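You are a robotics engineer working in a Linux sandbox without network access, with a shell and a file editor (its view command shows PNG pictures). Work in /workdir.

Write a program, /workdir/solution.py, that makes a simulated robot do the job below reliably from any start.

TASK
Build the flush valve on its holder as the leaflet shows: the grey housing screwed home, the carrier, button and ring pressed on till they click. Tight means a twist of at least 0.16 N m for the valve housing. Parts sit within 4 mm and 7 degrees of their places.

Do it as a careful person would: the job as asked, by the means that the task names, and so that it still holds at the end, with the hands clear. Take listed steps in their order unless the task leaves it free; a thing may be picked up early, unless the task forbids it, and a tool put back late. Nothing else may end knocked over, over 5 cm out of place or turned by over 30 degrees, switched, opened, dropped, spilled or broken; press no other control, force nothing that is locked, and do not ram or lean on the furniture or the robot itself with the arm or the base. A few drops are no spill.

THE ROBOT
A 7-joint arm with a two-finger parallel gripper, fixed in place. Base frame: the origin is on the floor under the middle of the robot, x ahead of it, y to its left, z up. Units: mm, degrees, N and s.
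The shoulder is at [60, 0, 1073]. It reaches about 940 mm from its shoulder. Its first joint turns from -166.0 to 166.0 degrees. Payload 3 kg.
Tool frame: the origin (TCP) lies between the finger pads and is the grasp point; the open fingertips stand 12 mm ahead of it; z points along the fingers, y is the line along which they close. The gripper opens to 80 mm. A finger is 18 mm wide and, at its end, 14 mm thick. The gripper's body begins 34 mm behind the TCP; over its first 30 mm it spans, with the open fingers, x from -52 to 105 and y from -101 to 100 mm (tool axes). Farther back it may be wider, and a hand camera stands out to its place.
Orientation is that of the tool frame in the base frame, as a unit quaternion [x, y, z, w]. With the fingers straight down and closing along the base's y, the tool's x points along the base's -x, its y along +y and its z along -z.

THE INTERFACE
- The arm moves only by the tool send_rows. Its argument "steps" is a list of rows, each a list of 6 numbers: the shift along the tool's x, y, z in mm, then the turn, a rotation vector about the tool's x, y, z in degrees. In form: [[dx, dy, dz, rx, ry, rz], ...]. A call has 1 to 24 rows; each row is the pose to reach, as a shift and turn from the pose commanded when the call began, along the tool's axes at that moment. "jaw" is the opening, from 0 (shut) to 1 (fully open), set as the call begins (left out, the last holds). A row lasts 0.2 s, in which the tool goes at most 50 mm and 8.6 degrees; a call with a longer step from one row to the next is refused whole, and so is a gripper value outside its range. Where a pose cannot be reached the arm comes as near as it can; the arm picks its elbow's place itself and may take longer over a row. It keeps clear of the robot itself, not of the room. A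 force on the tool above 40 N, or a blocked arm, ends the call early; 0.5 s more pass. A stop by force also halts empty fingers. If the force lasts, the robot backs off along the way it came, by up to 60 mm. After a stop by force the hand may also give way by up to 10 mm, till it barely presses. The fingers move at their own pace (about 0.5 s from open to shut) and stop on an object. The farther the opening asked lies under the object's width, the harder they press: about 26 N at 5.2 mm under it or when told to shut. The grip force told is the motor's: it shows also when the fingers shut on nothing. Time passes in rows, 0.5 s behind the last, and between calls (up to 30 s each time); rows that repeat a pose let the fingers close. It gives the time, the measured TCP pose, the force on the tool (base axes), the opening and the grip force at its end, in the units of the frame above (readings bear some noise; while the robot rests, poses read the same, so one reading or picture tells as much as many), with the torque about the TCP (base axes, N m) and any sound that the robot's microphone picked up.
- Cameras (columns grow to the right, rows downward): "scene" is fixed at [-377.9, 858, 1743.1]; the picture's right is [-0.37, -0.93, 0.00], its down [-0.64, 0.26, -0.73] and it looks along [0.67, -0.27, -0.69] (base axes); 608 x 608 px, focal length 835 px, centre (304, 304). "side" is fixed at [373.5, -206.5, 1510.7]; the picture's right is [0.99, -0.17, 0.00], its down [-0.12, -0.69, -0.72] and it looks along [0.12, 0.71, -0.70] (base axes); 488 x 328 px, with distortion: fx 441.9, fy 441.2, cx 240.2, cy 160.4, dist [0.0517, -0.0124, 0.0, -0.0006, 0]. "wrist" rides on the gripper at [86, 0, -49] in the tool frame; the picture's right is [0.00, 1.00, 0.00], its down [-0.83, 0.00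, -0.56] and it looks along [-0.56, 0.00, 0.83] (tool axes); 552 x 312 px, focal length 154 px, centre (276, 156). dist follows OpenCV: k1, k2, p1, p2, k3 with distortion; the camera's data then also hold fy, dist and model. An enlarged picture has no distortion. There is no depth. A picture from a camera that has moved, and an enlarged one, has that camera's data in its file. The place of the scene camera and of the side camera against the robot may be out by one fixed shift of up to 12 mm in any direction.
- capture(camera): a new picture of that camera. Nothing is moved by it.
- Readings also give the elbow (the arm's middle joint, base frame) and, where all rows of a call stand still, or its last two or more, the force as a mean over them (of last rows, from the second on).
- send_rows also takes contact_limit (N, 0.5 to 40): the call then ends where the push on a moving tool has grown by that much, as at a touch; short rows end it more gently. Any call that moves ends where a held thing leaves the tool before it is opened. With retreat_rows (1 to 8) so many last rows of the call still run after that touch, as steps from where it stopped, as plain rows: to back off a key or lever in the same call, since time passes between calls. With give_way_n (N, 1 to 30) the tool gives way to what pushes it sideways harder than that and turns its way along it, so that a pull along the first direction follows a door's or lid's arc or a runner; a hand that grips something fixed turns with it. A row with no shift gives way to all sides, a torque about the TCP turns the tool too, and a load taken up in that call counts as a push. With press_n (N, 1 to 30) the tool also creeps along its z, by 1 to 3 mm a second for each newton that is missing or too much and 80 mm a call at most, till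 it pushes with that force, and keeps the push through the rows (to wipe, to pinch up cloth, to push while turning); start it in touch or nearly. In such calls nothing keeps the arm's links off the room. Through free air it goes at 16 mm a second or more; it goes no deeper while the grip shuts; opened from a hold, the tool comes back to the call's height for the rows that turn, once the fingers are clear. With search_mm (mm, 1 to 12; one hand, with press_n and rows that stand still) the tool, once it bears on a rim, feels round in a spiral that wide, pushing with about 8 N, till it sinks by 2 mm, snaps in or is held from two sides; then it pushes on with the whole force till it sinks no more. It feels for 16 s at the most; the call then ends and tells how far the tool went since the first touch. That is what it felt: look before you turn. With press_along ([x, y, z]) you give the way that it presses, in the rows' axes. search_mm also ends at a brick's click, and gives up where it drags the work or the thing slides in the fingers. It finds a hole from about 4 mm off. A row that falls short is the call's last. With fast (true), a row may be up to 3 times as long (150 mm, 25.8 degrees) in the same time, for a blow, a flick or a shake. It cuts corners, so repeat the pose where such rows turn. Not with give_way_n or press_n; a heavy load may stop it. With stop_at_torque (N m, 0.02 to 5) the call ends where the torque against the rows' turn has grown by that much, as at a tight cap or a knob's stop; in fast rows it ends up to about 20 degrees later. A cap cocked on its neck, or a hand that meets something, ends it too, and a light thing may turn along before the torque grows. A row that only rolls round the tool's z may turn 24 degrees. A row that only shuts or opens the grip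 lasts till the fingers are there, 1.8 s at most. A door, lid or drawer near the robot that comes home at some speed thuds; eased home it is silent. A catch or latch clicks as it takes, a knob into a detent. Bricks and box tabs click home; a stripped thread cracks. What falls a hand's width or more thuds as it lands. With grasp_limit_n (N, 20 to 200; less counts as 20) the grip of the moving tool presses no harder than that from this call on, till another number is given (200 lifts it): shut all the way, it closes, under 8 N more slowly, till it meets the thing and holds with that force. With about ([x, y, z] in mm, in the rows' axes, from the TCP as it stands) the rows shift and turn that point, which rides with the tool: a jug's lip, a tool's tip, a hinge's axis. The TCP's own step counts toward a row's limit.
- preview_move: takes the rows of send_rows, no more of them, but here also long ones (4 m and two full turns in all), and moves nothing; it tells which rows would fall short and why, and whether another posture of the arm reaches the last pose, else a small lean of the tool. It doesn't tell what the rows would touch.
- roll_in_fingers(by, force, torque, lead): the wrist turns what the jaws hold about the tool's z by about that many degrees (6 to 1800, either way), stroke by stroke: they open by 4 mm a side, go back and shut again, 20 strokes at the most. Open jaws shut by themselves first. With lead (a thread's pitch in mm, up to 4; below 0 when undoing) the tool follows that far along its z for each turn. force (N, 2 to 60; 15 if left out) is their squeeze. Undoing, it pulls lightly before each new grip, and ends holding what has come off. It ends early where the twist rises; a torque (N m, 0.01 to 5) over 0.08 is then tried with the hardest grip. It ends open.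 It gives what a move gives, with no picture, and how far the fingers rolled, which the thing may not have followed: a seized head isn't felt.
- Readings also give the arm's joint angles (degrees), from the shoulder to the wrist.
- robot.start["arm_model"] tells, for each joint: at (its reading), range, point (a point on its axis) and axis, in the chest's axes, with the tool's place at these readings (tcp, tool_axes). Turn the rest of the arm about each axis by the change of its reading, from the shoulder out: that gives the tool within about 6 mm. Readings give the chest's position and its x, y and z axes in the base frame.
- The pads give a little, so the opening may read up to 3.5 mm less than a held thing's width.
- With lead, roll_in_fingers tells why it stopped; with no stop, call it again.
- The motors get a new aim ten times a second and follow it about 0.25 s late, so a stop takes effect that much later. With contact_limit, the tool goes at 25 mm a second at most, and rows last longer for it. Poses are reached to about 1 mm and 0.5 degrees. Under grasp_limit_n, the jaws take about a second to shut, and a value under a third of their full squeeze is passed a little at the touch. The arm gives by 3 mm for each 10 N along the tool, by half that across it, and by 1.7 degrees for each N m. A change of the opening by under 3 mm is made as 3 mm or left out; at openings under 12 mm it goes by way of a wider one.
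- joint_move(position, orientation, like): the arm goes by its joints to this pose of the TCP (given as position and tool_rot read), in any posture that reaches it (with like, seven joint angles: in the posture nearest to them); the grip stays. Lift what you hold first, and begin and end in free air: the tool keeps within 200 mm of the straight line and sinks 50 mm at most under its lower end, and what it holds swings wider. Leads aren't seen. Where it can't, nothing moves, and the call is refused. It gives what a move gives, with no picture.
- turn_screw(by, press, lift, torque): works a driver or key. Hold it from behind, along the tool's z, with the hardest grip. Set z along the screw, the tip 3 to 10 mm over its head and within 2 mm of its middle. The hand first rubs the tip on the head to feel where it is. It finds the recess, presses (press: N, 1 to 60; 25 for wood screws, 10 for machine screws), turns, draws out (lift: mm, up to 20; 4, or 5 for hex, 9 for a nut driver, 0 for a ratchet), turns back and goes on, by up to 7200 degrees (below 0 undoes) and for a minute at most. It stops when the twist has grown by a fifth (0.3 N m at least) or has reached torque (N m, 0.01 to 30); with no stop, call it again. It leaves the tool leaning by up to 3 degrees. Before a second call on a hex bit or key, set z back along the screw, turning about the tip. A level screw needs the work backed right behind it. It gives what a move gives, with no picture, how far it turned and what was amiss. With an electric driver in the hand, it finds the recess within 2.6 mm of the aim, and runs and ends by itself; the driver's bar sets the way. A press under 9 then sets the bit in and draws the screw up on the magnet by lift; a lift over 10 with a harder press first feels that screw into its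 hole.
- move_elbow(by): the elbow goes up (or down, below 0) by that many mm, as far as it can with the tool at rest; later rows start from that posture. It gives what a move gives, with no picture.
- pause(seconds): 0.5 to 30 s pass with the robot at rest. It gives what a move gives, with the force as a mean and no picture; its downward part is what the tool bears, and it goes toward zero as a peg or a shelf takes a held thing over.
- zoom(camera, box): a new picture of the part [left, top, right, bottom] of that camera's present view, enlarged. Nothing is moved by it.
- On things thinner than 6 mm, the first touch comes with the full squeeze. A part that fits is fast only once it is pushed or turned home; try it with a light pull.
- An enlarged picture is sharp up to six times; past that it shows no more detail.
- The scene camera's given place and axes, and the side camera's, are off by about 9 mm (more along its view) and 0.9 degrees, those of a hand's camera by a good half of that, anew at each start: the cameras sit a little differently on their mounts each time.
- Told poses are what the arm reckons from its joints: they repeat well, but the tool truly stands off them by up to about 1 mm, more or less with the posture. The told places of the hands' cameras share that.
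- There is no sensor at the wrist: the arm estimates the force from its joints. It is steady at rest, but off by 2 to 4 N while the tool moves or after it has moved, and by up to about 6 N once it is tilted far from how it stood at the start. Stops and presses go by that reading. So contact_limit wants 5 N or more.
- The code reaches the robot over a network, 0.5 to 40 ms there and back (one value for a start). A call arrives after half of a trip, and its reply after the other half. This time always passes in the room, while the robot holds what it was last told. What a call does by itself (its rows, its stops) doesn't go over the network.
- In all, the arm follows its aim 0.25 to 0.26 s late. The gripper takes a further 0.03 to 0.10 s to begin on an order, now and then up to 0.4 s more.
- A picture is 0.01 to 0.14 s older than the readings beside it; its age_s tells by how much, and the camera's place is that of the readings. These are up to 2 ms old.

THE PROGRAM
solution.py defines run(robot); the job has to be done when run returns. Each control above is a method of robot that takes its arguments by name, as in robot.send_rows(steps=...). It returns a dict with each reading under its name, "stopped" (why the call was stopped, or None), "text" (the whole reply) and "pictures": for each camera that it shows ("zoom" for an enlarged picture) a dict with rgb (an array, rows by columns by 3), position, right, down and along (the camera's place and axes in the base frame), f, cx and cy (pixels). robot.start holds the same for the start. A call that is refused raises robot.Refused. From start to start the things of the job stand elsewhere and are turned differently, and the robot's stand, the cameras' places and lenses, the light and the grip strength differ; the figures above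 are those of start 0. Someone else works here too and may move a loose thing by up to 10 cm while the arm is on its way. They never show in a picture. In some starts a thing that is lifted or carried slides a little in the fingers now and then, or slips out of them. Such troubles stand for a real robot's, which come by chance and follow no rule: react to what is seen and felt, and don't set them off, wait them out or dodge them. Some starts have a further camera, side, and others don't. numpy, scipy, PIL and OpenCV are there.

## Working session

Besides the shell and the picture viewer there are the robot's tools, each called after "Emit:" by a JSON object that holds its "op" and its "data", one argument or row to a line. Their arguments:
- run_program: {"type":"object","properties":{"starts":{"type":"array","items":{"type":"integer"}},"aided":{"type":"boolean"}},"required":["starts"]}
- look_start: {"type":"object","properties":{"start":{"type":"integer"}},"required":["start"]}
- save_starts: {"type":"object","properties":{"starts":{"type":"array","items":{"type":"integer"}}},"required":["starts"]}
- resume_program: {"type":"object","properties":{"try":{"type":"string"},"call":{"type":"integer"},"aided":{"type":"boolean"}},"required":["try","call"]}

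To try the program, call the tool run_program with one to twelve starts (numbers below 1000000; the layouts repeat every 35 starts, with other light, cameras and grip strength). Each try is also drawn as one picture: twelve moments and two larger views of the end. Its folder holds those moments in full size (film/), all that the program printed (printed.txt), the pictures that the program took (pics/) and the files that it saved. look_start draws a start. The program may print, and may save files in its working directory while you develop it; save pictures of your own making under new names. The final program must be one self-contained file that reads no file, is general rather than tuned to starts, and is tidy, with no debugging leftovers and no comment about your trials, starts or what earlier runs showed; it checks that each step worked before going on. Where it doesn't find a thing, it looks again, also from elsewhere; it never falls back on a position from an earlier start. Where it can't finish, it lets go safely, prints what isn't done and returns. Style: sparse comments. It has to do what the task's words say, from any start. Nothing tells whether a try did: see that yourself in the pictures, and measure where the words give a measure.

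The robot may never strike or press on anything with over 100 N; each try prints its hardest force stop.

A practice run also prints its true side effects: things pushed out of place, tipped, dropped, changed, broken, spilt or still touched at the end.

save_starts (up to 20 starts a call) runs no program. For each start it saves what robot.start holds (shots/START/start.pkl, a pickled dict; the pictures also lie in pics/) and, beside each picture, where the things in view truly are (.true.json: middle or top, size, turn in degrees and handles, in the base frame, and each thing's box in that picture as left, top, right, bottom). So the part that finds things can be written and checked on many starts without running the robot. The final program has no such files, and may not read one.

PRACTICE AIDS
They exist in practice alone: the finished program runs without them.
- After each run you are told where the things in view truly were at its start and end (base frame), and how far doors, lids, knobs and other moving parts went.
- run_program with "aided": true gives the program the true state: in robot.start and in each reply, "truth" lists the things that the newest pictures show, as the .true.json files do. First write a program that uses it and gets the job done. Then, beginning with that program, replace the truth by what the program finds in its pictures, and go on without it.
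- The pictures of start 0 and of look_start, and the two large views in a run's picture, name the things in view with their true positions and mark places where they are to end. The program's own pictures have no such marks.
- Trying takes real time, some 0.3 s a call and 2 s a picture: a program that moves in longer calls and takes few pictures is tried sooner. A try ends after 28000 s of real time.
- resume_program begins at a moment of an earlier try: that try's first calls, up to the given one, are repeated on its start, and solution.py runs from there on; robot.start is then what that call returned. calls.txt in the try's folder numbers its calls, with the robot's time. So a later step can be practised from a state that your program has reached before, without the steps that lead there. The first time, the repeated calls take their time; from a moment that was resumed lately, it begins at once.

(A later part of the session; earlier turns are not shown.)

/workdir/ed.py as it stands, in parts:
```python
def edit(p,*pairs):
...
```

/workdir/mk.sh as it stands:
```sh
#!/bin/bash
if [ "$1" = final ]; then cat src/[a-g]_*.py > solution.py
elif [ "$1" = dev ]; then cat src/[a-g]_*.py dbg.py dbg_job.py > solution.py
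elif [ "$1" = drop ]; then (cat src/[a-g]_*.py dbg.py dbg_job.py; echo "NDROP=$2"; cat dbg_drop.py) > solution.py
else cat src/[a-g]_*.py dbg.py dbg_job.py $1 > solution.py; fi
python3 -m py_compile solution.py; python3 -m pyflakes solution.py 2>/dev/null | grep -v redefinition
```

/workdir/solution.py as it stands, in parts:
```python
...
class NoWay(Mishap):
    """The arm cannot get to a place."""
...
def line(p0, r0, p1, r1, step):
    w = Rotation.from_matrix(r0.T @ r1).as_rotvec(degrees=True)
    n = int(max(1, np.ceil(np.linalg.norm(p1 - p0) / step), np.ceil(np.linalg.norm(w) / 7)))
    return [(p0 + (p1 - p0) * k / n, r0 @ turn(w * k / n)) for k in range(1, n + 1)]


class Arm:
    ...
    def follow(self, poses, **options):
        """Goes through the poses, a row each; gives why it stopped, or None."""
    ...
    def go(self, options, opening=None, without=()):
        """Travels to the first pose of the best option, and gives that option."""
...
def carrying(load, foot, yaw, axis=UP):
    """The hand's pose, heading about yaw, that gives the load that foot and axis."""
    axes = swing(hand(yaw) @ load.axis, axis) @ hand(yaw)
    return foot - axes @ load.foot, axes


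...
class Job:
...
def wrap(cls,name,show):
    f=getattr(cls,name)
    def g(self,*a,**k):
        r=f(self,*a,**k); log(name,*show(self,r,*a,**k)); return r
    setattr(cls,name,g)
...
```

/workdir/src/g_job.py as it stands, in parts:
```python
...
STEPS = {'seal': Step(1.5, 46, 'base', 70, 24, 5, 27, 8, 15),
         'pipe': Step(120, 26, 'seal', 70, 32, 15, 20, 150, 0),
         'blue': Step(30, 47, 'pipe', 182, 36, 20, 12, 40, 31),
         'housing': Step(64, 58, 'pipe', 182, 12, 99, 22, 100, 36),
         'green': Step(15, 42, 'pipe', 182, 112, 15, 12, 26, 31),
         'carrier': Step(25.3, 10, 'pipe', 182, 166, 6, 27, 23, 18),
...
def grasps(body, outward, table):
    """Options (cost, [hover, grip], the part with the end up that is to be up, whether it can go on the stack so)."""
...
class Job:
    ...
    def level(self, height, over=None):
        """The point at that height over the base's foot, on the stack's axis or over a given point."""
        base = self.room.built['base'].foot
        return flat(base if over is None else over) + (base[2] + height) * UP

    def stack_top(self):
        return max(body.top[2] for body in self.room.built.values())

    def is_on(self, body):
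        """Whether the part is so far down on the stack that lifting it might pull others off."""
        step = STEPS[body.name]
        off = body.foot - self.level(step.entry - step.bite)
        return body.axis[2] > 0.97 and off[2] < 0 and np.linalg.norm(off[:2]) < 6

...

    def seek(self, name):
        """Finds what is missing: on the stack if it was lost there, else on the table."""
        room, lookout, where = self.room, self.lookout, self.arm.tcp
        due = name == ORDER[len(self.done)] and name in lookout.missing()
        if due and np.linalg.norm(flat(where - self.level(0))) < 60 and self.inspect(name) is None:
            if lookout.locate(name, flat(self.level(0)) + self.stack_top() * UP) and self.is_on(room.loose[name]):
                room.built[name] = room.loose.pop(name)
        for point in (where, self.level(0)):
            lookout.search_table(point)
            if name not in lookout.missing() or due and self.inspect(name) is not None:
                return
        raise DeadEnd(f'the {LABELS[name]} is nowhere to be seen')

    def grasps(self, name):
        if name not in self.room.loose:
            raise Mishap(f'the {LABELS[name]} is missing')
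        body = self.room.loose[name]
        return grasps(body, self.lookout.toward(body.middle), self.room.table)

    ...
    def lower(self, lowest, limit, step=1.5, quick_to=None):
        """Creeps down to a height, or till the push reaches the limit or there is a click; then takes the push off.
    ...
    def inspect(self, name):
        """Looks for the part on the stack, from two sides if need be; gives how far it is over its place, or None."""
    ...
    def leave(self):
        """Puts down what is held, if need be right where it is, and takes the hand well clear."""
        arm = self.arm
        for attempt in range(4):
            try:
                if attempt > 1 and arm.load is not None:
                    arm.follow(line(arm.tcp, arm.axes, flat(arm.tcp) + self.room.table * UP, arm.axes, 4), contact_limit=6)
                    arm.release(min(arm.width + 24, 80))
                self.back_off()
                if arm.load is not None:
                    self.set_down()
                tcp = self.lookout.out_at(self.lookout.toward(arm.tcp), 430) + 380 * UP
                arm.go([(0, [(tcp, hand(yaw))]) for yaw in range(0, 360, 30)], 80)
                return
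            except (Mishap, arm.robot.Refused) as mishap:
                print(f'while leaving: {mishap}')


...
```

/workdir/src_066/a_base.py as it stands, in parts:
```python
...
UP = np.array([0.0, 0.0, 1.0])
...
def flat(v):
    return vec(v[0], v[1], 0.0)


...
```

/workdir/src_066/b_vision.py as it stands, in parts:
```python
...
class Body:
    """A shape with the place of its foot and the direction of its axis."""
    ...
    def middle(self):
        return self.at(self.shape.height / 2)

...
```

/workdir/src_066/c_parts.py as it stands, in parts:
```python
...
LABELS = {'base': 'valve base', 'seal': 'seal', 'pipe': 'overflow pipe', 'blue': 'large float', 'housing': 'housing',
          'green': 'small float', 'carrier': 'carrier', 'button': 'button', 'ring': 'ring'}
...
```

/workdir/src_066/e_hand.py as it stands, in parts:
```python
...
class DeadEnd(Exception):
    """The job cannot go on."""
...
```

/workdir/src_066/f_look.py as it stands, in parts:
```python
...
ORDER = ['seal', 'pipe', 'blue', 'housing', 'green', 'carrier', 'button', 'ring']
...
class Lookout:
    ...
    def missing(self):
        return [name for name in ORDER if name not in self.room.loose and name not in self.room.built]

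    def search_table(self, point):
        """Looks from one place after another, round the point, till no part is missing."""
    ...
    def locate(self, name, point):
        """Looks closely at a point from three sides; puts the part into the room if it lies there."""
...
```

```bash
cd /workdir; ls runs/071_start411; grep -n -E "blind|PRINT|is_on|locate|inspect|   !|go " runs/071_start411/log.txt | cut -c1-260 | head -60
```

```text
calls.txt
film
film.png
log.txt
pics
printed.txt
solution.py
views.pkl
10:[199s 198r #175] blind {'seal': 3, 'pipe': 12, 'blue': 3, 'housing': 0, 'green': 3, 'carrier': 3, 'button': 12, 'ring': 3}
11:[207s 204r #182] inspect seal 0.41760157935379993 0.96 [ 0.45  0.12 24.  ]
21:[318s 342r #276] inspect pipe None -1 
22:[318s 342r #276] PRINT overflow pipe: it is not on the holder
23:[326s 346r #282] inspect pipe None -1 
24:[342s 367r #297] locate pipe [367.66 509.77 828.24] False (3, 0.4, array([367.79, 510.1 , 880.41]), array([0., 0., 1.]))
25:[379s 400r #324] locate pipe [407.9  589.4  754.94] False (3, 0.16, array([427.94, 571.55, 820.14]), array([-0.27, -0.7 , -0.66]))
26:[390s 404r #326]    ! send_rows [340.1, 563.6, 940.2] [59.5, 21.7, 4.4, 109.7, -2.8, 47.2, -155.6] stopped in row 4: the force on the tool passed its limit at 47 N (the readings are from after the stop); the commanded pose is now {}
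27:[390s 404r #326] PRINT overflow pipe: a move was cut short: stopped in row 4: the force on the tool passed its limit at 47 N (the readings are from after the stop); the commanded pose is now the measured one
28:[424s 437r #355] locate pipe [463.62 526.62 761.24] False (3, 0.19, array([448.64, 511.39, 815.73]), array([ 0.9 ,  0.43, -0.01]))
29:[451s 458r #370] locate pipe [419.9  561.4  754.94] False (3, 0.14, array([451.34, 527.31, 811.4 ]), array([-0.32, -0.54, -0.78]))
30:[462s 463r #372]    ! send_rows [383.9, 564.4, 933.0] [56.6, 26.1, 4.0, 103.5, -2.6, 50.1, -119.0] stopped in row 3: the force on the tool passed its limit at 40 N (the readings are from after the stop); the commanded pose is now {}
31:[462s 463r #372] PRINT overflow pipe: a move was cut short: stopped in row 3: the force on the tool passed its limit at 40 N (the readings are from after the stop); the commanded pose is now the measured one
32:[468s 467r #378] inspect pipe -0.5309351113702405 1.0 [-0.36  0.09 32.  ]
34:[469s 468r #380] inspect pipe -0.49614712423192486 1.0 [-0.34  0.11 32.  ]
39:[495s 487r #404]    ! send_rows [243.3, 638.1, 967.8] [72.6, 26.2, 1.6, 97.5, -1.0, 57.0, -150.0] stopped in row 10: the held thing left the tool; the commanded pose is now the measured one {'heard': 'thud'}
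40:[495s 487r #404] PRINT large float: the large float slipped out of the fingers
41:[529s 515r #435] locate blue [190.57 627.01 760.24] True (3, 0.93, array([191.23, 626.  , 760.62]), array([-0., -0.,  1.]))
50:[592s 573r #482] inspect blue 0.36802966356276556 0.99 [-0.47 -0.38 36.  ]
55:[619s 592r #505]    ! send_rows [521.6, 553.4, 899.9] [52.5, 52.3, -4.1, 61.6, 3.8, 80.1, 91.3] stopped in row 5: the held thing left the tool; the commanded pose is now the measured one {}
56:[619s 592r #505] PRINT housing: the housing slipped out of the fingers
57:[652s 619r #538] locate housing [474.12 445.37 769.24] True (3, 0.9, array([473.65, 444.49, 770.02]), array([-0.7 ,  0.71,  0.  ]))
86:[1028s 988r #810]    ! send_rows [368.7, 508.9, 848.4] [30.9, 55.8, 9.3, 89.3, 64.4, 99.2, 35.0] stopped in row 3: the torque grew by the amount asked; the commanded pose is now the measured one {}
88:[1038s 994r #819]    ! send_rows [369.0, 508.9, 847.8] [30.6, 56.3, 9.8, 88.6, 63.5, 99.4, 35.3] stopped in row 3: the torque grew by the amount asked; the commanded pose is now the measured one {}
97:[1104s 1041r #872] inspect green 0.19243555875266338 0.99 [  1.09   0.33 112.  ]
104:[1164s 1134r #927]    ! send_rows [367.9, 510.6, 961.0] [51.7, 15.4, 7.6, 115.7, -3.2, 48.8, -133.9]  {'heard': 'snap'}
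106:[1176s 1143r #937] inspect carrier 0.3054158247551868 0.98 [  0.48   0.06 166.  ]
114:[1238s 1225r #992] inspect button None -1 
115:[1238s 1225r #992] PRINT button: it is not on the holder
116:[1244s 1228r #998] inspect button None -1 
117:[1261s 1274r #1012] locate button [367.66 509.77 957.84] True (3, 0.92, array([367.98, 510.3 , 957.83]), array([-0., -0.,  1.]))
118:[1261s 1274r #1012] is_on button True [  0.32   0.53 190.89] [-0. -0.  1.]
120:[1293s 1287r #1016] inspect button 1.1421750268427786 0.98 [  0.94   0.05 189.  ]
121:[1320s 1342r #1038]    ! send_rows [369.1, 510.9, 977.9] [65.7, 14.1, -7.2, 114.7, 2.4, 50.7, 72.0]  {'heard': 'snap'}
130:[1387s 1432r #1100]    ! send_rows [368.7, 510.6, 962.8] [50.7, 15.6, 8.6, 114.9, -3.0, 49.9, 76.0]  {'heard': 'snap'}
132:[1400s 1443r #1111] inspect ring 1.193308121889686 0.96 [  0.12  -0.15 189.  ]
133:[1400s 1443r #1111] PRINT The flush valve is built.
```

```bash
cd /workdir; cat src/d_arm.py src/e_hand.py
```

```text
# ---------------------------------------------------------------- the arm

# Balls that cover the arm: how far back along the link, how far out to its side (forearm only), radius.
FOREARM = [(384, 0, 62), (320, 0, 58), (260, 0, 58), (200, 35, 52), (140, 70, 42), (80, 85, 40), (0, 80, 54), (0, 0, 56)]
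WRIST = [(135, 48), (165, 50), (200, 58), (245, 52)]
TALLEST = 165.0


class Chain:
    """The arm's kinematics, for many postures at once."""

    def __init__(self, start):
        model = start['arm_model']
        chest, axes = vec(*start['chest position']), np.array(start['chest axes'], float).T
        self.at, (self.low, self.high) = vec(*model['at']), np.array(model['range'], float).T
        self.points = chest + np.array(model['point']) @ axes.T
        self.axes = unit(np.array(model['axis']) @ axes.T)
        self.tcp = chest + axes @ vec(*model['tcp'])
        self.tool = Rotation.from_quat(start['tool_rot']).as_matrix()
        self.cross = [np.cross(np.eye(3), a) for a in self.axes]
        self.shoulder = self.points[0]

    def forward(self, q):
        """Tool place and axes, and each joint's point and axis."""
        d = np.radians(q - self.at)[..., None, None]
        rot, shift = np.tile(np.eye(3), (len(q), 1, 1)), np.zeros((len(q), 3))
        points, axes = [], []
        for i, k in enumerate(self.cross):
            points.append(rot @ self.points[i] + shift)
            axes.append(rot @ self.axes[i])
            rot = rot @ (np.eye(3) + np.sin(d[:, i]) * k + (1 - np.cos(d[:, i])) * (k @ k))
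            shift = points[-1] - rot @ self.points[i]
        return rot @ self.tcp + shift, rot @ self.tool, np.stack(points, 1), np.stack(axes, 1)

    def margin(self, q):
        return np.minimum(q - self.low, self.high - q).min(-1)

    def solve(self, tcp, tool, q, rounds=40, ease=30.0):
        """Postures near q for the poses, with the elbow up and the joints off their ends; and which of them reach."""
        q = np.array(np.broadcast_to(q, (len(tcp), 7)), float)
        for k in range(rounds + 1):
            p, rot, points, axes = self.forward(q)
            miss = np.hstack([(tcp - p) / 300, Rotation.from_matrix(tool @ rot.transpose(0, 2, 1)).as_rotvec()])
            size = np.linalg.norm(miss, axis=1, keepdims=True)
            if k == rounds:
                return q, size[:, 0] < 0.004
            jac = np.concatenate([np.cross(axes, p[:, None] - points) / 300, axes], 2)
            inverse = jac @ np.linalg.inv(jac.transpose(0, 2, 1) @ jac + (0.05 * size[..., None] ** 2 + 1e-4) * np.eye(6))
            away = np.maximum(self.low + ease - q, 0) - np.maximum(q - self.high + ease, 0)
            away[:, 2:4] = q[:, 2:3] * (-0.4, 0)
            away = np.radians(away) * 0.5 * (k < rounds - 3)
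            step = away + (inverse @ (miss - (away[:, None] @ jac)[:, 0])[..., None])[..., 0]
            step *= np.minimum(1, 0.4 / np.maximum(np.abs(step).max(1, keepdims=True), 1e-9))
            q = np.clip(q + np.degrees(step), self.low + 1, self.high - 1)

    def balls(self, q):
        """Centres and radii of balls that cover the elbow, forearm and wrist."""
        tcp, tool, points, axes = self.forward(q)
        balls = [(points[:, 3] + out * axes[:, 3], 62) for out in (-55, 55)]
        balls += [(points[:, 4] - back * axes[:, 4] + out * axes[:, 5], radius) for back, out, radius in FOREARM]
        balls += [(tcp - back * tool[..., 2], radius) for back, radius in WRIST]
        return np.stack([centre for centre, _ in balls], 1), vec(*[radius for _, radius in balls])

    def seeds(self, tcp):
        toward = bearing(tcp - self.shoulder)
        return np.array([[toward - 0.8 * q3, 30, q3, 95, q5, 60, q7]
                         for q3 in (0, -35, 35) for q5 in (0, -85, 85) for q7 in (-160, -45, 70)], float)


def hand_boxes(opening, load=None):
    """Middles and half sizes of boxes in the tool frame: four for the fingers, then palm, camera, wrist and load."""
    gap, boxes = opening / 2, []
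    for s in (-1, 1):
        boxes += [((-9.5, s * gap, -10), (9.5, s * (gap + 15), 8)), ((-11, s * (gap + 3), -36), (11, s * (gap + 27), -8))]
    boxes += [((-27, -103, -110), (27, 103, -34)), ((-54, -20, -105), (110, 20, -34)), ((-34, -92, -155), (34, 0, -100))]
    if load is not None:
        boxes.append((load.skin.min(0), load.skin.max(0)))
    boxes = np.array(boxes, float)
    return boxes.mean(1), np.abs(boxes[:, 1] - boxes[:, 0]) / 2


def box_gap(points, boxes):
    out = np.maximum(np.abs(points[:, None] - boxes[0]) - boxes[1], 0)
    return np.sqrt((out * out).sum(-1).min())


class Room:
    """What stands on the table, and how clear of it the arm is. Below the height unexplored anything may stand."""

    def __init__(self, chain):
        self.chain = chain
        self.table = chain.shoulder[2] - 333
        self.fixed, self.loose, self.built = [], {}, {}
        self.unexplored = TALLEST

    def bodies(self, *without):
        return [body for body in (*self.loose.values(), *self.built.values()) if body.name not in without]

    def cloud(self, *without):
        return np.vstack([np.zeros((1, 3)), *self.fixed, *[body.skin for body in self.bodies(*without)]])

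    def hand_gaps(self, tcp, tool, boxes, cloud):
        middles, halves = boxes
        gaps = tcp[:, 2:] + tool[:, 2] @ middles.T - np.abs(tool[:, 2]) @ halves.T - self.table - self.unexplored
        gaps[:, :4] += 20 * (self.unexplored == 0)
        gaps = gaps.min(1)
        tree = cKDTree(cloud)
        for i, near in enumerate(tree.query_ball_point(tcp - 50 * tool[..., 2], 200)):
            if near:
                gaps[i] = min(gaps[i], box_gap((cloud[near] - tcp[i]) @ tool[i], boxes))
        return gaps

    def arm_gaps(self, q, cloud):
        centres, radii = self.chain.balls(q)
        gaps = np.minimum(cKDTree(cloud).query(centres)[0], centres[..., 2] - self.table - self.unexplored)
        return (gaps - radii).min(1) - 6

    def gaps(self, q, boxes, cloud):
        return np.minimum(self.hand_gaps(*self.chain.forward(q)[:2], boxes, cloud), self.arm_gaps(q, cloud))

    def choose(self, options, boxes, cloud, now):
        """Of options (cost, poses to pass in turn, ...) the best that is reachable and clear.

        Gives it with the posture for its first pose, or None."""
        if not options:
            return None
        chain = self.chain
        tcp, tool = (np.array([[pose[k] for pose in option[1]] for option in options]) for k in (0, 1))
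        gap = self.hand_gaps(tcp.reshape(-1, 3), tool.reshape(-1, 3, 3), boxes, cloud).reshape(len(options), -1).min(1)
        hope = np.minimum(gap, 20) - [option[0] for option in options]
        order = [i for i in np.argsort(-hope) if gap[i] > 5]
        best, best_merit = None, -np.inf
        while order and hope[order[0]] - 3 > best_merit:
            batch, order = order[:16], order[16:]
            q = np.vstack([chain.seeds(tcp[i, -1]) for i in batch])
            index = np.repeat(batch, len(q) // len(batch))
            strain = np.zeros(len(q))
            for k in reversed(range(tcp.shape[1])):
                q, reached = chain.solve(tcp[index, k], tool[index, k], q)
                clear = self.arm_gaps(q, cloud)
                short = np.column_stack([25 - chain.margin(q), 20 - clear, (25 - q[:, 5]) / 2, (50 - q[:, 3]) / 2])
                strain = np.maximum(strain, np.maximum(short, 0).sum(1) + 0.12 * np.abs(q[:, 2]))
                strain[~reached | (clear < 4) | (chain.margin(q) < 3) | (q[:, 3] < 30)] = np.inf
            merit = hope[index] - strain - 0.02 * np.abs(q - now).max(1)
            if merit.max() > best_merit:
                best, best_merit = (options[index[merit.argmax()]], q[merit.argmax()]), merit.max()
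        return best


class Mishap(Exception):
    """Something went wrong that looking and trying again may mend."""


class NoWay(Mishap):
    """The arm cannot get to a place."""


class DeadEnd(Exception):
    """The job cannot go on."""


def line(p0, r0, p1, r1, step):
    w = Rotation.from_matrix(r0.T @ r1).as_rotvec(degrees=True)
    n = int(max(1, np.ceil(np.linalg.norm(p1 - p0) / step), np.ceil(np.linalg.norm(w) / 7)))
    return [(p0 + (p1 - p0) * k / n, r0 @ turn(w * k / n)) for k in range(1, n + 1)]


class Arm:
    """Moves, readings and pictures. load is the held part, in the tool frame."""

    def __init__(self, robot):
        self.robot, self.chain = robot, Chain(robot.start)
        self.room = Room(self.chain)
        self.mount = np.zeros(6)
        self.load, self.grip, self.clicks = None, 0.0, 0
        self.read(robot.start)

    def read(self, reply):
        self.tcp, self.axes = vec(*reply['position']), Rotation.from_quat(reply['tool_rot']).as_matrix()
        self.q, self.width, self.squeeze = vec(*reply['joint angles']), reply['width'], reply['finger_force']
        self.force = vec(*reply.get('mean force', reply['force']))
        self.clicks += str(reply.get('heard', '')).count('snap')
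        self.stopped = reply['stopped']
        if self.load is not None and (self.width < self.grip - 5 or 'left the tool' in (self.stopped or '')):
            name, self.load = self.load.name, None
            raise Mishap(f'the {LABELS[name]} slipped out of the fingers')
        return self.stopped

    @property
    def held(self):
        return self.load.moved(self.tcp, self.axes)

    def send(self, rows, **options):
        return self.read(self.robot.send_rows(steps=[[float(x) for x in row] for row in rows], **options))

    def follow(self, poses, **options):
        """Goes through the poses, a row each; gives why it stopped, or None."""
        for i in range(0, len(poses), 24):
            rows = [[*self.axes.T @ (p - self.tcp), *Rotation.from_matrix(self.axes.T @ r).as_rotvec(degrees=True)]
                    for p, r in poses[i:i + 24]]
            if self.send(rows, **options):
                return self.stopped
        return None

    def move(self, tcp, axes=None, step=25.0, **options):
        """A straight move that is to meet nothing."""
        if self.follow(line(self.tcp, self.axes, tcp, self.axes if axes is None else axes, step), **options):
            raise Mishap(f'a move was cut short: {self.stopped}')

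    def settle(self, tcp, axes):
        """Moves to the pose and takes out what error is left."""
        for _ in range(4):
            self.move(tcp, axes)
            if np.linalg.norm(self.tcp - tcp) < 0.35:
                break

    def nudge(self, shift):
        return self.send([[*self.axes.T @ shift, 0, 0, 0]] * 3)

    def rest(self):
        self.read(self.robot.pause(seconds=0.5))

    def jaws(self, opening, **options):
        self.load = None
        self.send([[0] * 6] * 2, jaw=float(np.clip(opening / 80, 0, 1)), **options)

    def release(self, opening):
        """Opens by a little first, so that a pad caught on a fixed part does not jerk the arm."""
        self.jaws(self.width + 8, grasp_limit_n=200)
        self.jaws(opening)

    def shut(self, body, **options):
        self.jaws(0, **options)
        self.rest()
        self.load, self.grip = body.seen_from(self.tcp, self.axes), self.width

    def span(self, a, b):
        """Postures from a to b, a row apart."""
        fine = np.linspace(a, b, 60)
        tcp, tool = self.chain.forward(fine)[:2]
        turns = np.degrees(Rotation.from_matrix(tool[1:] @ tool[:-1].transpose(0, 2, 1)).magnitude())
        steps = np.linalg.norm(np.diff(tcp, axis=0), axis=1) / (40 if self.load is None else 22)
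        rows = np.r_[0, np.cumsum(np.maximum(np.maximum(steps, turns / 7), np.abs(b - a).max() / 59 / 8) + 1e-9)]
        return a + (b - a) * np.interp(np.linspace(0, rows[-1], int(rows[-1]) + 2), rows, np.linspace(0, 1, 60))[:, None]

    def route(self, goal):
        """Postures up, across and down to the goal, no higher than it takes to clear everything."""
        boxes, cloud = hand_boxes(self.width, self.load), self.room.cloud()
        ends = np.array([self.q, goal])
        tcp, tool = self.chain.forward(ends)[:2]
        least = np.minimum(self.room.gaps(ends, boxes, cloud) - 3, 6)
        routes = []
        tallest = max([self.room.table, *[body.skin[:, 2].max() for body in self.room.loose.values()]])
        for height in np.arange(max(tcp[:, 2].min(), tallest + 25), self.room.table + 520, 25):
            for inward in (0.0, 0.5):
                rise = np.maximum(height - tcp[:, 2:], 0)
                aside = inward * rise * unit((self.chain.shoulder - tcp) * (1, 1, 0))
                high = self.chain.solve(tcp + rise * UP + aside, tool, ends, rounds=20)[0]
                legs = [self.span(self.q, high[0]), self.span(*high), self.span(high[1], goal)]
                up, over, down = (self.room.gaps(leg, boxes, cloud).min() for leg in legs)
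                routes.append((min(up - least[0], over - 28, down - least[1]), legs))
                if routes[-1][0] > 0:
                    break
            if routes[-1][0] > 0:
                break
        spare, legs = max(routes, key=lambda route: route[0])
        if spare < -3:
            raise NoWay('there is no clear way for the arm')
        return legs

    def travel(self, goal):
        """Rows leave the elbow to the arm, so on the way across its posture is set right every few rows."""
        for stride in (12, 4, 2):
            up, over, down = self.route(goal)
            self.trace(up)
            try:
                for i in range(0, len(over) - 1, stride):
                    self.trace(over[i:i + stride + 1], exact=True)
            except self.robot.Refused:
                continue
            return self.trace(down)
        raise NoWay('the arm finds no way there')

    def trace(self, path, exact=False):
        """Takes the tool along a path of postures; with exact, the elbow too is brought to the last one."""
        if np.abs(path[-1] - path[0]).max() < 0.3:
            return
        tcp, tool = self.chain.forward(path)[:2]
        poses = line(self.tcp, self.axes, tcp[1], tool[1], 45) + list(zip(tcp[2:], tool[2:]))
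        if not self.follow(poses) and exact and np.abs(self.q - path[-1]).max() > 12:
            self.read(self.robot.joint_move(position=tcp[-1].tolist(), like=path[-1].tolist(),
                                            orientation=Rotation.from_matrix(tool[-1]).as_quat().tolist()))
        if self.stopped:
            raise Mishap(f'a move was cut short: {self.stopped}')

    def go(self, options, opening=None, without=()):
        """Travels to the first pose of the best option, and gives that option."""
        opening = self.width if opening is None else opening
        choice = self.room.choose(options, hand_boxes(opening), self.room.cloud(*without), self.q)
        if choice is None:
            raise NoWay('no pose there is within reach and clear')
        if self.load is None and abs(opening - self.width) > 3:
            self.rise_clear(opening)
            self.jaws(opening)
        self.travel(choice[1])
        return choice[0]

    def rise_clear(self, opening):
        """Rises till the fingers have room to go to that opening."""
        lifts = np.arange(0, 200, 10)[:, None] * UP
        tools = np.tile(self.axes, (len(lifts), 1, 1))
        gaps = np.min([self.room.hand_gaps(self.tcp + lifts, tools, hand_boxes(width), self.room.cloud())
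                       for width in np.linspace(self.width, opening, 3)], 0)
        if gaps[0] < 5:
            self.move(self.tcp + lifts[np.argmax(gaps > 5)])

    def view(self, picture):
        told = np.column_stack([picture['right'], picture['down'], picture['along']]) @ EYE_AXES.T
        axes = Rotation.from_matrix([told, self.axes]).mean().as_matrix()
        return View(picture, (self.tcp + picture['position'] - axes @ EYE) / 2, axes, self.width, self.mount)

    def capture(self):
        self.rest()
        return self.robot.capture(camera='wrist')['pictures']['wrist']

    def zoom(self, box):
        return self.robot.zoom(camera='wrist', box=[int(round(x)) for x in box])['pictures']['zoom']

    def close_up(self, body, margin, low=0.0, high=None):
        """The wrist camera's view, enlarged on the body, or on its axis between two heights."""
        whole = self.view(self.robot.start['pictures']['wrist'])
        whole.tcp, whole.axes = self.tcp, self.axes
        hull = hoops([(body.shape.radius + margin, h) for h in (low, high or body.shape.height)], 12)
        uv = np.clip(whole.project(body.placed(hull)), 0, whole.size)
        half = whole.size * np.clip((np.ptp(uv, axis=0) / whole.size).max() + 0.02, 1 / 6, 0.999) / 2
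        middle = np.clip((uv.min(0) + uv.max(0)) / 2, half, whole.size - half)
        return self.view(self.zoom([*(middle - half), *(middle + half)]))

    def panorama(self):
        """The whole view at three times the size, put together from enlarged pictures ahead of the fingers."""
        whole = self.capture()
        rows, cols = whole['rgb'].shape[:2]
        rgb = cv2.resize(whole['rgb'], None, fx=3, fy=3, interpolation=cv2.INTER_CUBIC)
        for top in (0, rows):
            for left in (0, cols, 2 * cols):
                tile = self.zoom(vec(left, top, left + cols, top + rows) / 3)['rgb']
                patch = rgb[top:top + rows, left:left + cols]
                patch[:] = np.clip(cv2.resize(tile, (cols, rows)) * (patch.mean((0, 1)) / tile.mean((0, 1))), 0, 255)
        return self.view({**whole, 'rgb': rgb, **{key: 3 * whole[key] for key in ('f', 'cx', 'cy')}})
```

```bash
cd /workdir; python3 - <<'EOF'
from ed import edit
edit('src/g_job.py',
 (("""    def seek(self, name):""","""    def grasps(self, name):"""),
  '''    def seek(self, name):
        """Finds what is missing: on the stack if it was lost there, else on the table."""
        room, lookout, where = self.room, self.lookout, self.arm.tcp
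        due = name == ORDER[len(self.done)] and name in lookout.missing()
        lost_there = due and np.linalg.norm(flat(where - self.level(0))) < 60
        home = Body(name, self.level(STEPS[name].home))
        with room.minding([home.skin] * int(lost_there)):
            if lost_there and self.inspect(name) is None:
                top = flat(home.foot) + max(self.stack_top(), home.middle[2]) * UP
                if lookout.locate(name, top) and self.is_on(room.loose[name]):
                    room.built[name] = room.loose.pop(name)
            for point in (where, self.level(0)):
                lookout.search_table(point)
                if name not in lookout.missing() or due and self.inspect(name) is not None:
                    return
        raise DeadEnd(f'the {LABELS[name]} is nowhere to be seen')

'''))
EOF
cat ed.py; sed -n '/def seek/,/def opening/p' src/g_job.py; sed -n 1,30p src/a_base.py
```

```text
def edit(p,*pairs):
    s=open(p).read()
    for a,b in pairs:
        if isinstance(a,tuple):
            i=s.index(a[0]); j=s.index(a[1],i); s=s[:i]+b+s[j:]
        else:
            assert a in s,a
            s=s.replace(a,b)
    open(p,'w').write(s)
    def seek(self, name):
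        """Finds what is missing: on the stack if it was lost there, else on the table."""
        room, lookout, where = self.room, self.lookout, self.arm.tcp
        due = name == ORDER[len(self.done)] and name in lookout.missing()
        lost_there = due and np.linalg.norm(flat(where - self.level(0))) < 60
        home = Body(name, self.level(STEPS[name].home))
        with room.minding([home.skin] * int(lost_there)):
            if lost_there and self.inspect(name) is None:
                top = flat(home.foot) + max(self.stack_top(), home.middle[2]) * UP
                if lookout.locate(name, top) and self.is_on(room.loose[name]):
                    room.built[name] = room.loose.pop(name)
            for point in (where, self.level(0)):
                lookout.search_table(point)
                if name not in lookout.missing() or due and self.inspect(name) is not None:
                    return
        raise DeadEnd(f'the {LABELS[name]} is nowhere to be seen')

    def grasps(self, name):
        if name not in self.room.loose:
            raise Mishap(f'the {LABELS[name]} is missing')
        body = self.room.loose[name]
        return grasps(body, self.lookout.toward(body.middle), self.room.table)

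    def opening(self, name):
"""Builds the flush valve on its holder, guided by the wrist camera."""
from contextlib import suppress
from functools import reduce
from itertools import islice, product
from typing import NamedTuple

import cv2
import numpy as np
from scipy.optimize import least_squares
from scipy.spatial import cKDTree
from scipy.spatial.transform import Rotation

UP = np.array([0.0, 0.0, 1.0])


def vec(*xs):
    return np.array(xs, float)


def unit(v):
    return v / np.linalg.norm(v, axis=-1, keepdims=True)


def flat(v):
    return vec(v[0], v[1], 0.0)


def turn(rotvec_deg):
    return Rotation.from_rotvec(rotvec_deg, degrees=True).as_matrix()
```

```bash
cd /workdir; python3 - <<'EOF'
from ed import edit
edit('src/a_base.py',("from contextlib import suppress","from contextlib import contextmanager, suppress"))
edit('src/d_arm.py',("""    def hand_gaps(self, tcp, tool, boxes, cloud):""",
'''    @contextmanager
    def minding(self, clouds):
        """For a while, keeps the arm clear of places where something may stand unseen."""
        fixed, self.fixed = self.fixed, self.fixed + clouds
        try:
            yield
        finally:
            self.fixed = fixed

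    def hand_gaps(self, tcp, tool, boxes, cloud):'''))
EOF
cat > hook_leave.py <<'EOF'

import zlib
_mo=Job.make_out; BL={'pipe':12}
def make_out(self,home,rise,lean):
    if BL.get(home.name,0)>0:
        BL[home.name]-=1; STATE['share']=-1; return None
    return _mo(self,home,rise,lean)
Job.make_out=make_out
wrap(Job,'is_on',lambda s,r,b:(b.name,r,b.foot-s.level(0),b.axis))
def _fail(self): raise NoWay('forced')
_po=Job.put_on
def put_on(self,name):
    if name=='blue':
        Job.set_down=_fail
        if self.level(0)[0]>500:
            self.arm.go([(0,[carrying(self.arm.load,self.level(222),yaw)]) for yaw in range(0,360,15)],without=self.room.built)
        raise DeadEnd('forced end')
    return _po(self,name)
Job.put_on=put_on
EOF
./mk.sh hook_leave.py; tail -1 solution.py
```

```text
Job.put_on=put_on
```

Emit:
{"op": "run_program", "data": {
  "starts": [411,403],
  "aided": true
}}

```text
start 411: the program ran to its end; ended at 442 s after 376 calls; force stops 0; side effects: none; picture: runs/072_start411/film.png
truly, at the start (base frame, mm): valve seal middle [287.0, 429.0, 744.0], turned 109.0 degrees; overflow pipe middle [416.0, 622.0, 815.0], turned 67.0 degrees; large float middle [72.0, 719.0, 760.0], turned 67.0 degrees; small float middle [534.0, 272.0, 753.0], turned 33.0 degrees; valve housing middle [533.0, 523.0, 769.0], turned -131.0 degrees; button carrier middle [205.0, 777.0, 757.0], turned -87.0 degrees; half flush button middle [466.0, 379.0, 749.0], turned -27.0 degrees; full flush ring middle [653.0, 350.0, 746.0], turned 32.0 degrees
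truly, at the end (base frame, mm): valve seal middle [368.0, 510.0, 786.0], turned 107.0 degrees; overflow pipe middle [367.0, 509.0, 865.0], turned 92.0 degrees; large float middle [73.0, 720.0, 760.0], turned 67.0 degrees; small float middle [534.0, 272.0, 753.0], turned 33.0 degrees; valve housing middle [533.0, 523.0, 769.0], turned -131.0 degrees; button carrier middle [205.0, 777.0, 757.0], turned -87.0 degrees; half flush button middle [466.0, 379.0, 749.0], turned -27.0 degrees; full flush ring middle [653.0, 350.0, 746.0], turned 32.0 degrees
overflow pipe: the overflow pipe slipped out of the fingers
overflow pipe: it is not on the holder
forced end. Not done: large float, housing, small float, carrier, button, ring
while leaving: forced
while leaving: forced

start 403: the program ran to its end; ended at 496 s after 424 calls; force stops 1, the hardest at 40 N; side effects: none; picture: runs/072_start403/film.png
truly, at the start (base frame, mm): valve seal middle [795.0, 470.0, 744.0], turned -125.0 degrees; overflow pipe middle [581.0, 450.0, 815.0], turned -153.0 degrees; large float middle [543.0, 317.0, 760.0], turned -60.0 degrees; small float middle [562.0, 172.0, 753.0], turned -131.0 degrees; valve housing middle [736.0, 27.0, 769.0], turned -25.0 degrees; button carrier middle [690.0, 390.0, 757.0], turned -148.0 degrees; half flush button middle [558.0, 34.0, 749.0], turned 51.0 degrees; full flush ring middle [723.0, -139.0, 746.0], turned -50.0 degrees
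truly, at the end (base frame, mm): valve seal middle [671.0, 150.0, 786.0], turned -61.0 degrees; overflow pipe middle [670.0, 150.0, 865.0], turned -155.0 degrees; large float middle [669.0, 150.0, 814.0], turned -120.0 degrees; small float middle [562.0, 172.0, 753.0], turned -131.0 degrees; valve housing middle [736.0, 27.0, 769.0], turned -25.0 degrees; button carrier middle [690.0, 390.0, 757.0], turned -148.0 degrees; half flush button middle [558.0, 34.0, 749.0], turned 51.0 degrees; full flush ring middle [723.0, -139.0, 746.0], turned -50.0 degrees
overflow pipe: it is not on the holder
forced end. Not done: large float, housing, small float, carrier, button, ring
while leaving: forced
while leaving: forced
```

```bash
cd /workdir; tail -12 runs/072_start403/log.txt | cut -c1-260; tail -32 runs/072_start403/calls.txt | cut -c1-220; tail -12 runs/072_start411/log.txt | cut -c1-260
```

```text
    return action(name)
  File "solution.py", line 1449, in add
    self.put_on(name)
    ~~~~~~~~~~~^^^^^^
  File "solution.py", line 1988, in put_on
    raise DeadEnd('forced end')
<run_path>.DeadEnd: forced end

[476s 396r #411] PRINT forced end. Not done: large float, housing, small float, carrier, button, ring
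[478s 397r #413] PRINT while leaving: forced
[480s 398r #415] PRINT while leaving: forced
[487s 403r #417]    ! send_rows [670.2, 149.7, 905.4] [19.1, 25.2, -5.7, 109.8, 3.7, 44.8, 71.0] stopped in row 8: the force on the tool passed its limit at 40 N (the readings are from after the stop); the commanded pose is now {}
393 457.4 s pause
394 457.4 s capture
395 458.5 s pause
396 458.5 s zoom
397 459.2 s send_rows
398 462.1 s send_rows
399 463.1 s pause
400 463.1 s zoom
401 463.9 s send_rows
402 464.6 s send_rows
403 465.3 s send_rows
404 466.0 s send_rows
405 467.7 s send_rows
406 468.7 s pause
407 470.2 s send_rows
408 471.2 s pause
409 471.2 s zoom
410 473.6 s send_rows
411 476.1 s send_rows
412 477.1 s pause
413 477.8 s send_rows
414 478.8 s pause
415 479.5 s send_rows
416 484.8 s send_rows
417 486.8 s send_rows
418 487.9 s send_rows
419 489.0 s send_rows
420 490.0 s pause
421 492.5 s send_rows
422 493.5 s send_rows
423 494.2 s send_rows
424 496.1 s send_rows
    return action(name)
  File "solution.py", line 1449, in add
    self.put_on(name)
    ~~~~~~~~~~~^^^^^^
  File "solution.py", line 1988, in put_on
    raise DeadEnd('forced end')
<run_path>.DeadEnd: forced end

[419s 360r #363] PRINT forced end. Not done: large float, housing, small float, carrier, button, ring
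[422s 362r #365] PRINT while leaving: forced
[425s 364r #367] PRINT while leaving: forced
[432s 369r #369]    ! send_rows [72.6, 720.6, 782.3] [87.9, 52.6, 1.4, 82.0, -1.6, 45.5, 45.7] stopped in row 8: the force on the tool changed by as much as was asked; the commanded pose now lies on the row's line, as far alo {}
```

```bash
cd /workdir; python3 - <<'EOF'
from ed import edit
edit('src/g_job.py',("""                    arm.follow(line(arm.tcp, arm.axes, flat(arm.tcp) + self.room.table * UP, arm.axes, 4), contact_limit=6)
""","""                    self.lower(self.room.table, 6, step=2.5)
"""))
EOF
./mk.sh hook_leave.py; tail -1 solution.py
```

```text
Job.put_on=put_on
```

Emit:
{"op": "run_program", "data": {
  "starts": [411,403],
  "aided": true
}}

```text
start 411: the program ran to its end; ended at 437 s after 377 calls; force stops 0; side effects: none; picture: runs/073_start411/film.png
truly, at the start (base frame, mm): valve seal middle [287.0, 429.0, 744.0], turned 109.0 degrees; overflow pipe middle [416.0, 622.0, 815.0], turned 67.0 degrees; large float middle [72.0, 719.0, 760.0], turned 67.0 degrees; small float middle [534.0, 272.0, 753.0], turned 33.0 degrees; valve housing middle [533.0, 523.0, 769.0], turned -131.0 degrees; button carrier middle [205.0, 777.0, 757.0], turned -87.0 degrees; half flush button middle [466.0, 379.0, 749.0], turned -27.0 degrees; full flush ring middle [653.0, 350.0, 746.0], turned 32.0 degrees
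truly, at the end (base frame, mm): valve seal middle [368.0, 510.0, 786.0], turned 106.0 degrees; overflow pipe middle [367.0, 509.0, 865.0], turned 66.0 degrees; large float middle [72.0, 719.0, 760.0], turned 67.0 degrees; small float middle [534.0, 272.0, 753.0], turned 33.0 degrees; valve housing middle [533.0, 523.0, 769.0], turned -131.0 degrees; button carrier middle [205.0, 777.0, 757.0], turned -87.0 degrees; half flush button middle [466.0, 379.0, 749.0], turned -27.0 degrees; full flush ring middle [653.0, 350.0, 746.0], turned 32.0 degrees
overflow pipe: it is not on the holder
forced end. Not done: large float, housing, small float, carrier, button, ring
while leaving: forced
while leaving: forced

start 403: the program ran to its end; ended at 535 s after 460 calls; force stops 1, the hardest at 46 N; side effects: none; picture: runs/073_start403/film.png
truly, at the start (base frame, mm): valve seal middle [795.0, 470.0, 744.0], turned -125.0 degrees; overflow pipe middle [581.0, 450.0, 815.0], turned -153.0 degrees; large float middle [543.0, 317.0, 760.0], turned -60.0 degrees; small float middle [562.0, 172.0, 753.0], turned -131.0 degrees; valve housing middle [736.0, 27.0, 769.0], turned -25.0 degrees; button carrier middle [690.0, 390.0, 757.0], turned -148.0 degrees; half flush button middle [558.0, 34.0, 749.0], turned 51.0 degrees; full flush ring middle [723.0, -139.0, 746.0], turned -50.0 degrees
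truly, at the end (base frame, mm): valve seal middle [671.0, 150.0, 786.0], turned -62.0 degrees; overflow pipe middle [670.0, 150.0, 865.0], turned -151.0 degrees; large float middle [670.0, 151.0, 814.0], turned -92.0 degrees; small float middle [562.0, 172.0, 753.0], turned -131.0 degrees; valve housing middle [736.0, 27.0, 769.0], turned -25.0 degrees; button carrier middle [690.0, 390.0, 757.0], turned -148.0 degrees; half flush button middle [558.0, 34.0, 749.0], turned 51.0 degrees; full flush ring middle [723.0, -139.0, 746.0], turned -50.0 degrees
overflow pipe: it is not on the holder
forced end. Not done: large float, housing, small float, carrier, button, ring
while leaving: forced
while leaving: forced
```

```bash
cd /workdir; tail -6 runs/073_start403/log.txt | cut -c1-700; grep -n "   !" runs/073_start403/log.txt | cut -c1-250
```

```text
[466s 389r #399] PRINT forced end. Not done: large float, housing, small float, carrier, button, ring
[468s 390r #401] PRINT while leaving: forced
[470s 391r #403] PRINT while leaving: forced
[524s 443r #452]    ! send_rows [669.8, 150.6, 905.3] [17.8, 25.3, -4.3, 109.4, 3.2, 45.4, 71.4] stopped in row 3: the force on the tool passed its limit at 46 N (the readings are from after the stop); the commanded pose is now {}
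[525s 445r #453] lower 977.3:2 975.1:1 972.8:0 970.6:1 967.6:2 965.5:2 962.5:1 960.1:1 957.8:1 955.0:2 952.3:2 950.2:2 947.4:2 945.4:2 942.5:3 940.4:1 937.8:1 935.1:2 932.2:-0 929.9:2 927.3:1 925.1:2 922.6:2 920.5:2 917.8:1 915.4:2 912.6:2 909.9:2 907.5:1 905.5:1 902.7:2 899.8:2 897.8:1 895.3:2 892.5:0 890.3:2 887.7:2 885.2:1 882.2:1 880.2:2 877.6:0 875.4:2 872.4:2 870.3:2 867.6:2 865.2:2 863.4:3 863.3:10 865.2:1 drift [0.8 0.2] F [-1.38  0.52  0.57]
59:[524s 443r #452]    ! send_rows [669.8, 150.6, 905.3] [17.8, 25.3, -4.3, 109.4, 3.2, 45.4, 71.4] stopped in row 3: the force on the tool passed its limit at 46 N (the readings are from after the stop); the commanded pose is now {}
```

```bash
cd /workdir; sed -i 's/self.lower(self.room.table, 6, step=2.5)/self.lower(self.room.table, 6)/' src/g_job.py; ./mk.sh final; cp solution.py final_v5.py; cp -r src src_074; awk 'length>125' solution.py; wc -l solution.py; grep -n -E "open\(|pickle|truth|log\(|print\(|import |time\." solution.py; grep -n "#" solution.py | cut -c1-160
```

```text
1884 solution.py
2:from contextlib import contextmanager, suppress
3:from functools import reduce
4:from itertools import islice, product
5:from typing import NamedTuple
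7:import cv2
8:import numpy as np
9:from scipy.optimize import least_squares
10:from scipy.spatial import cKDTree
11:from scipy.spatial.transform import Rotation
213:        self.log = cv2.GaussianBlur(np.log(self.rgb.astype(np.float32) + 12), (0, 0), 0.8)
1442:                print(f'{LABELS[name]}: {mishap}')
1873:                print(f'while leaving: {mishap}')
1881:        print(f'{trouble}. Not done: ' + ', '.join(LABELS[name] for name in ORDER if name not in job.done))
1883:        print('The flush valve is built.')
66:# ---------------------------------------------------------------- shapes
182:# ---------------------------------------------------------------- pictures
368:# ---------------------------------------------------------------- the parts
406:# ---------------------------------------------------------------- finding things
408:# Width, depth and height of the leaflet's board and of the holder's block.
702:# ---------------------------------------------------------------- the arm
704:# Balls that cover the arm: how far back along the link, how far out to its side (forearm only), radius.
1062:# ---------------------------------------------------------------- knowing the table
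1064:# Views of the base: the camera's heading against facing the robot, the hand's tilt, the base's place in the tool frame.
1067:# Views of a loose part: the hand's tilt, and the part's place along the tool's x.
1069:# Further overviews: degrees aside, distance from the shoulder, the camera's heading against facing the robot.
1292:# ---------------------------------------------------------------- the job
1295:    tip: float      # the fingertips' height over the part's foot, in the grip
1296:    width: float    # the part's width there
1297:    onto: str       # the built part that it is aimed at
1298:    entry: float    # its foot's height over the base's foot where it meets the stack
1299:    home: float     # and where it ends
1300:    bite: float     # how far it has to be on before it may be let go
1301:    push: float     # N, in the grip
1302:    face: float     # the height of the face that fingertips can press on
1303:    spread: float   # their opening for that
1317:GIVE = 0.3          # mm per N along the tool
1318:PLUMB_REACH = 750   # from the first joint's axis, with the fingers straight down
1423:            with suppress(DeadEnd):     # it gets another chance in its turn
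1469:    # -------- taking a part
1665:    # -------- putting it on
1724:            self.lower(floor - 6, 4)    # only lightly onto its thread
1751:    # -------- seating it
1779:        sharp = home.name in CHROME and share > 0.88    # glare can wash out the paint
```

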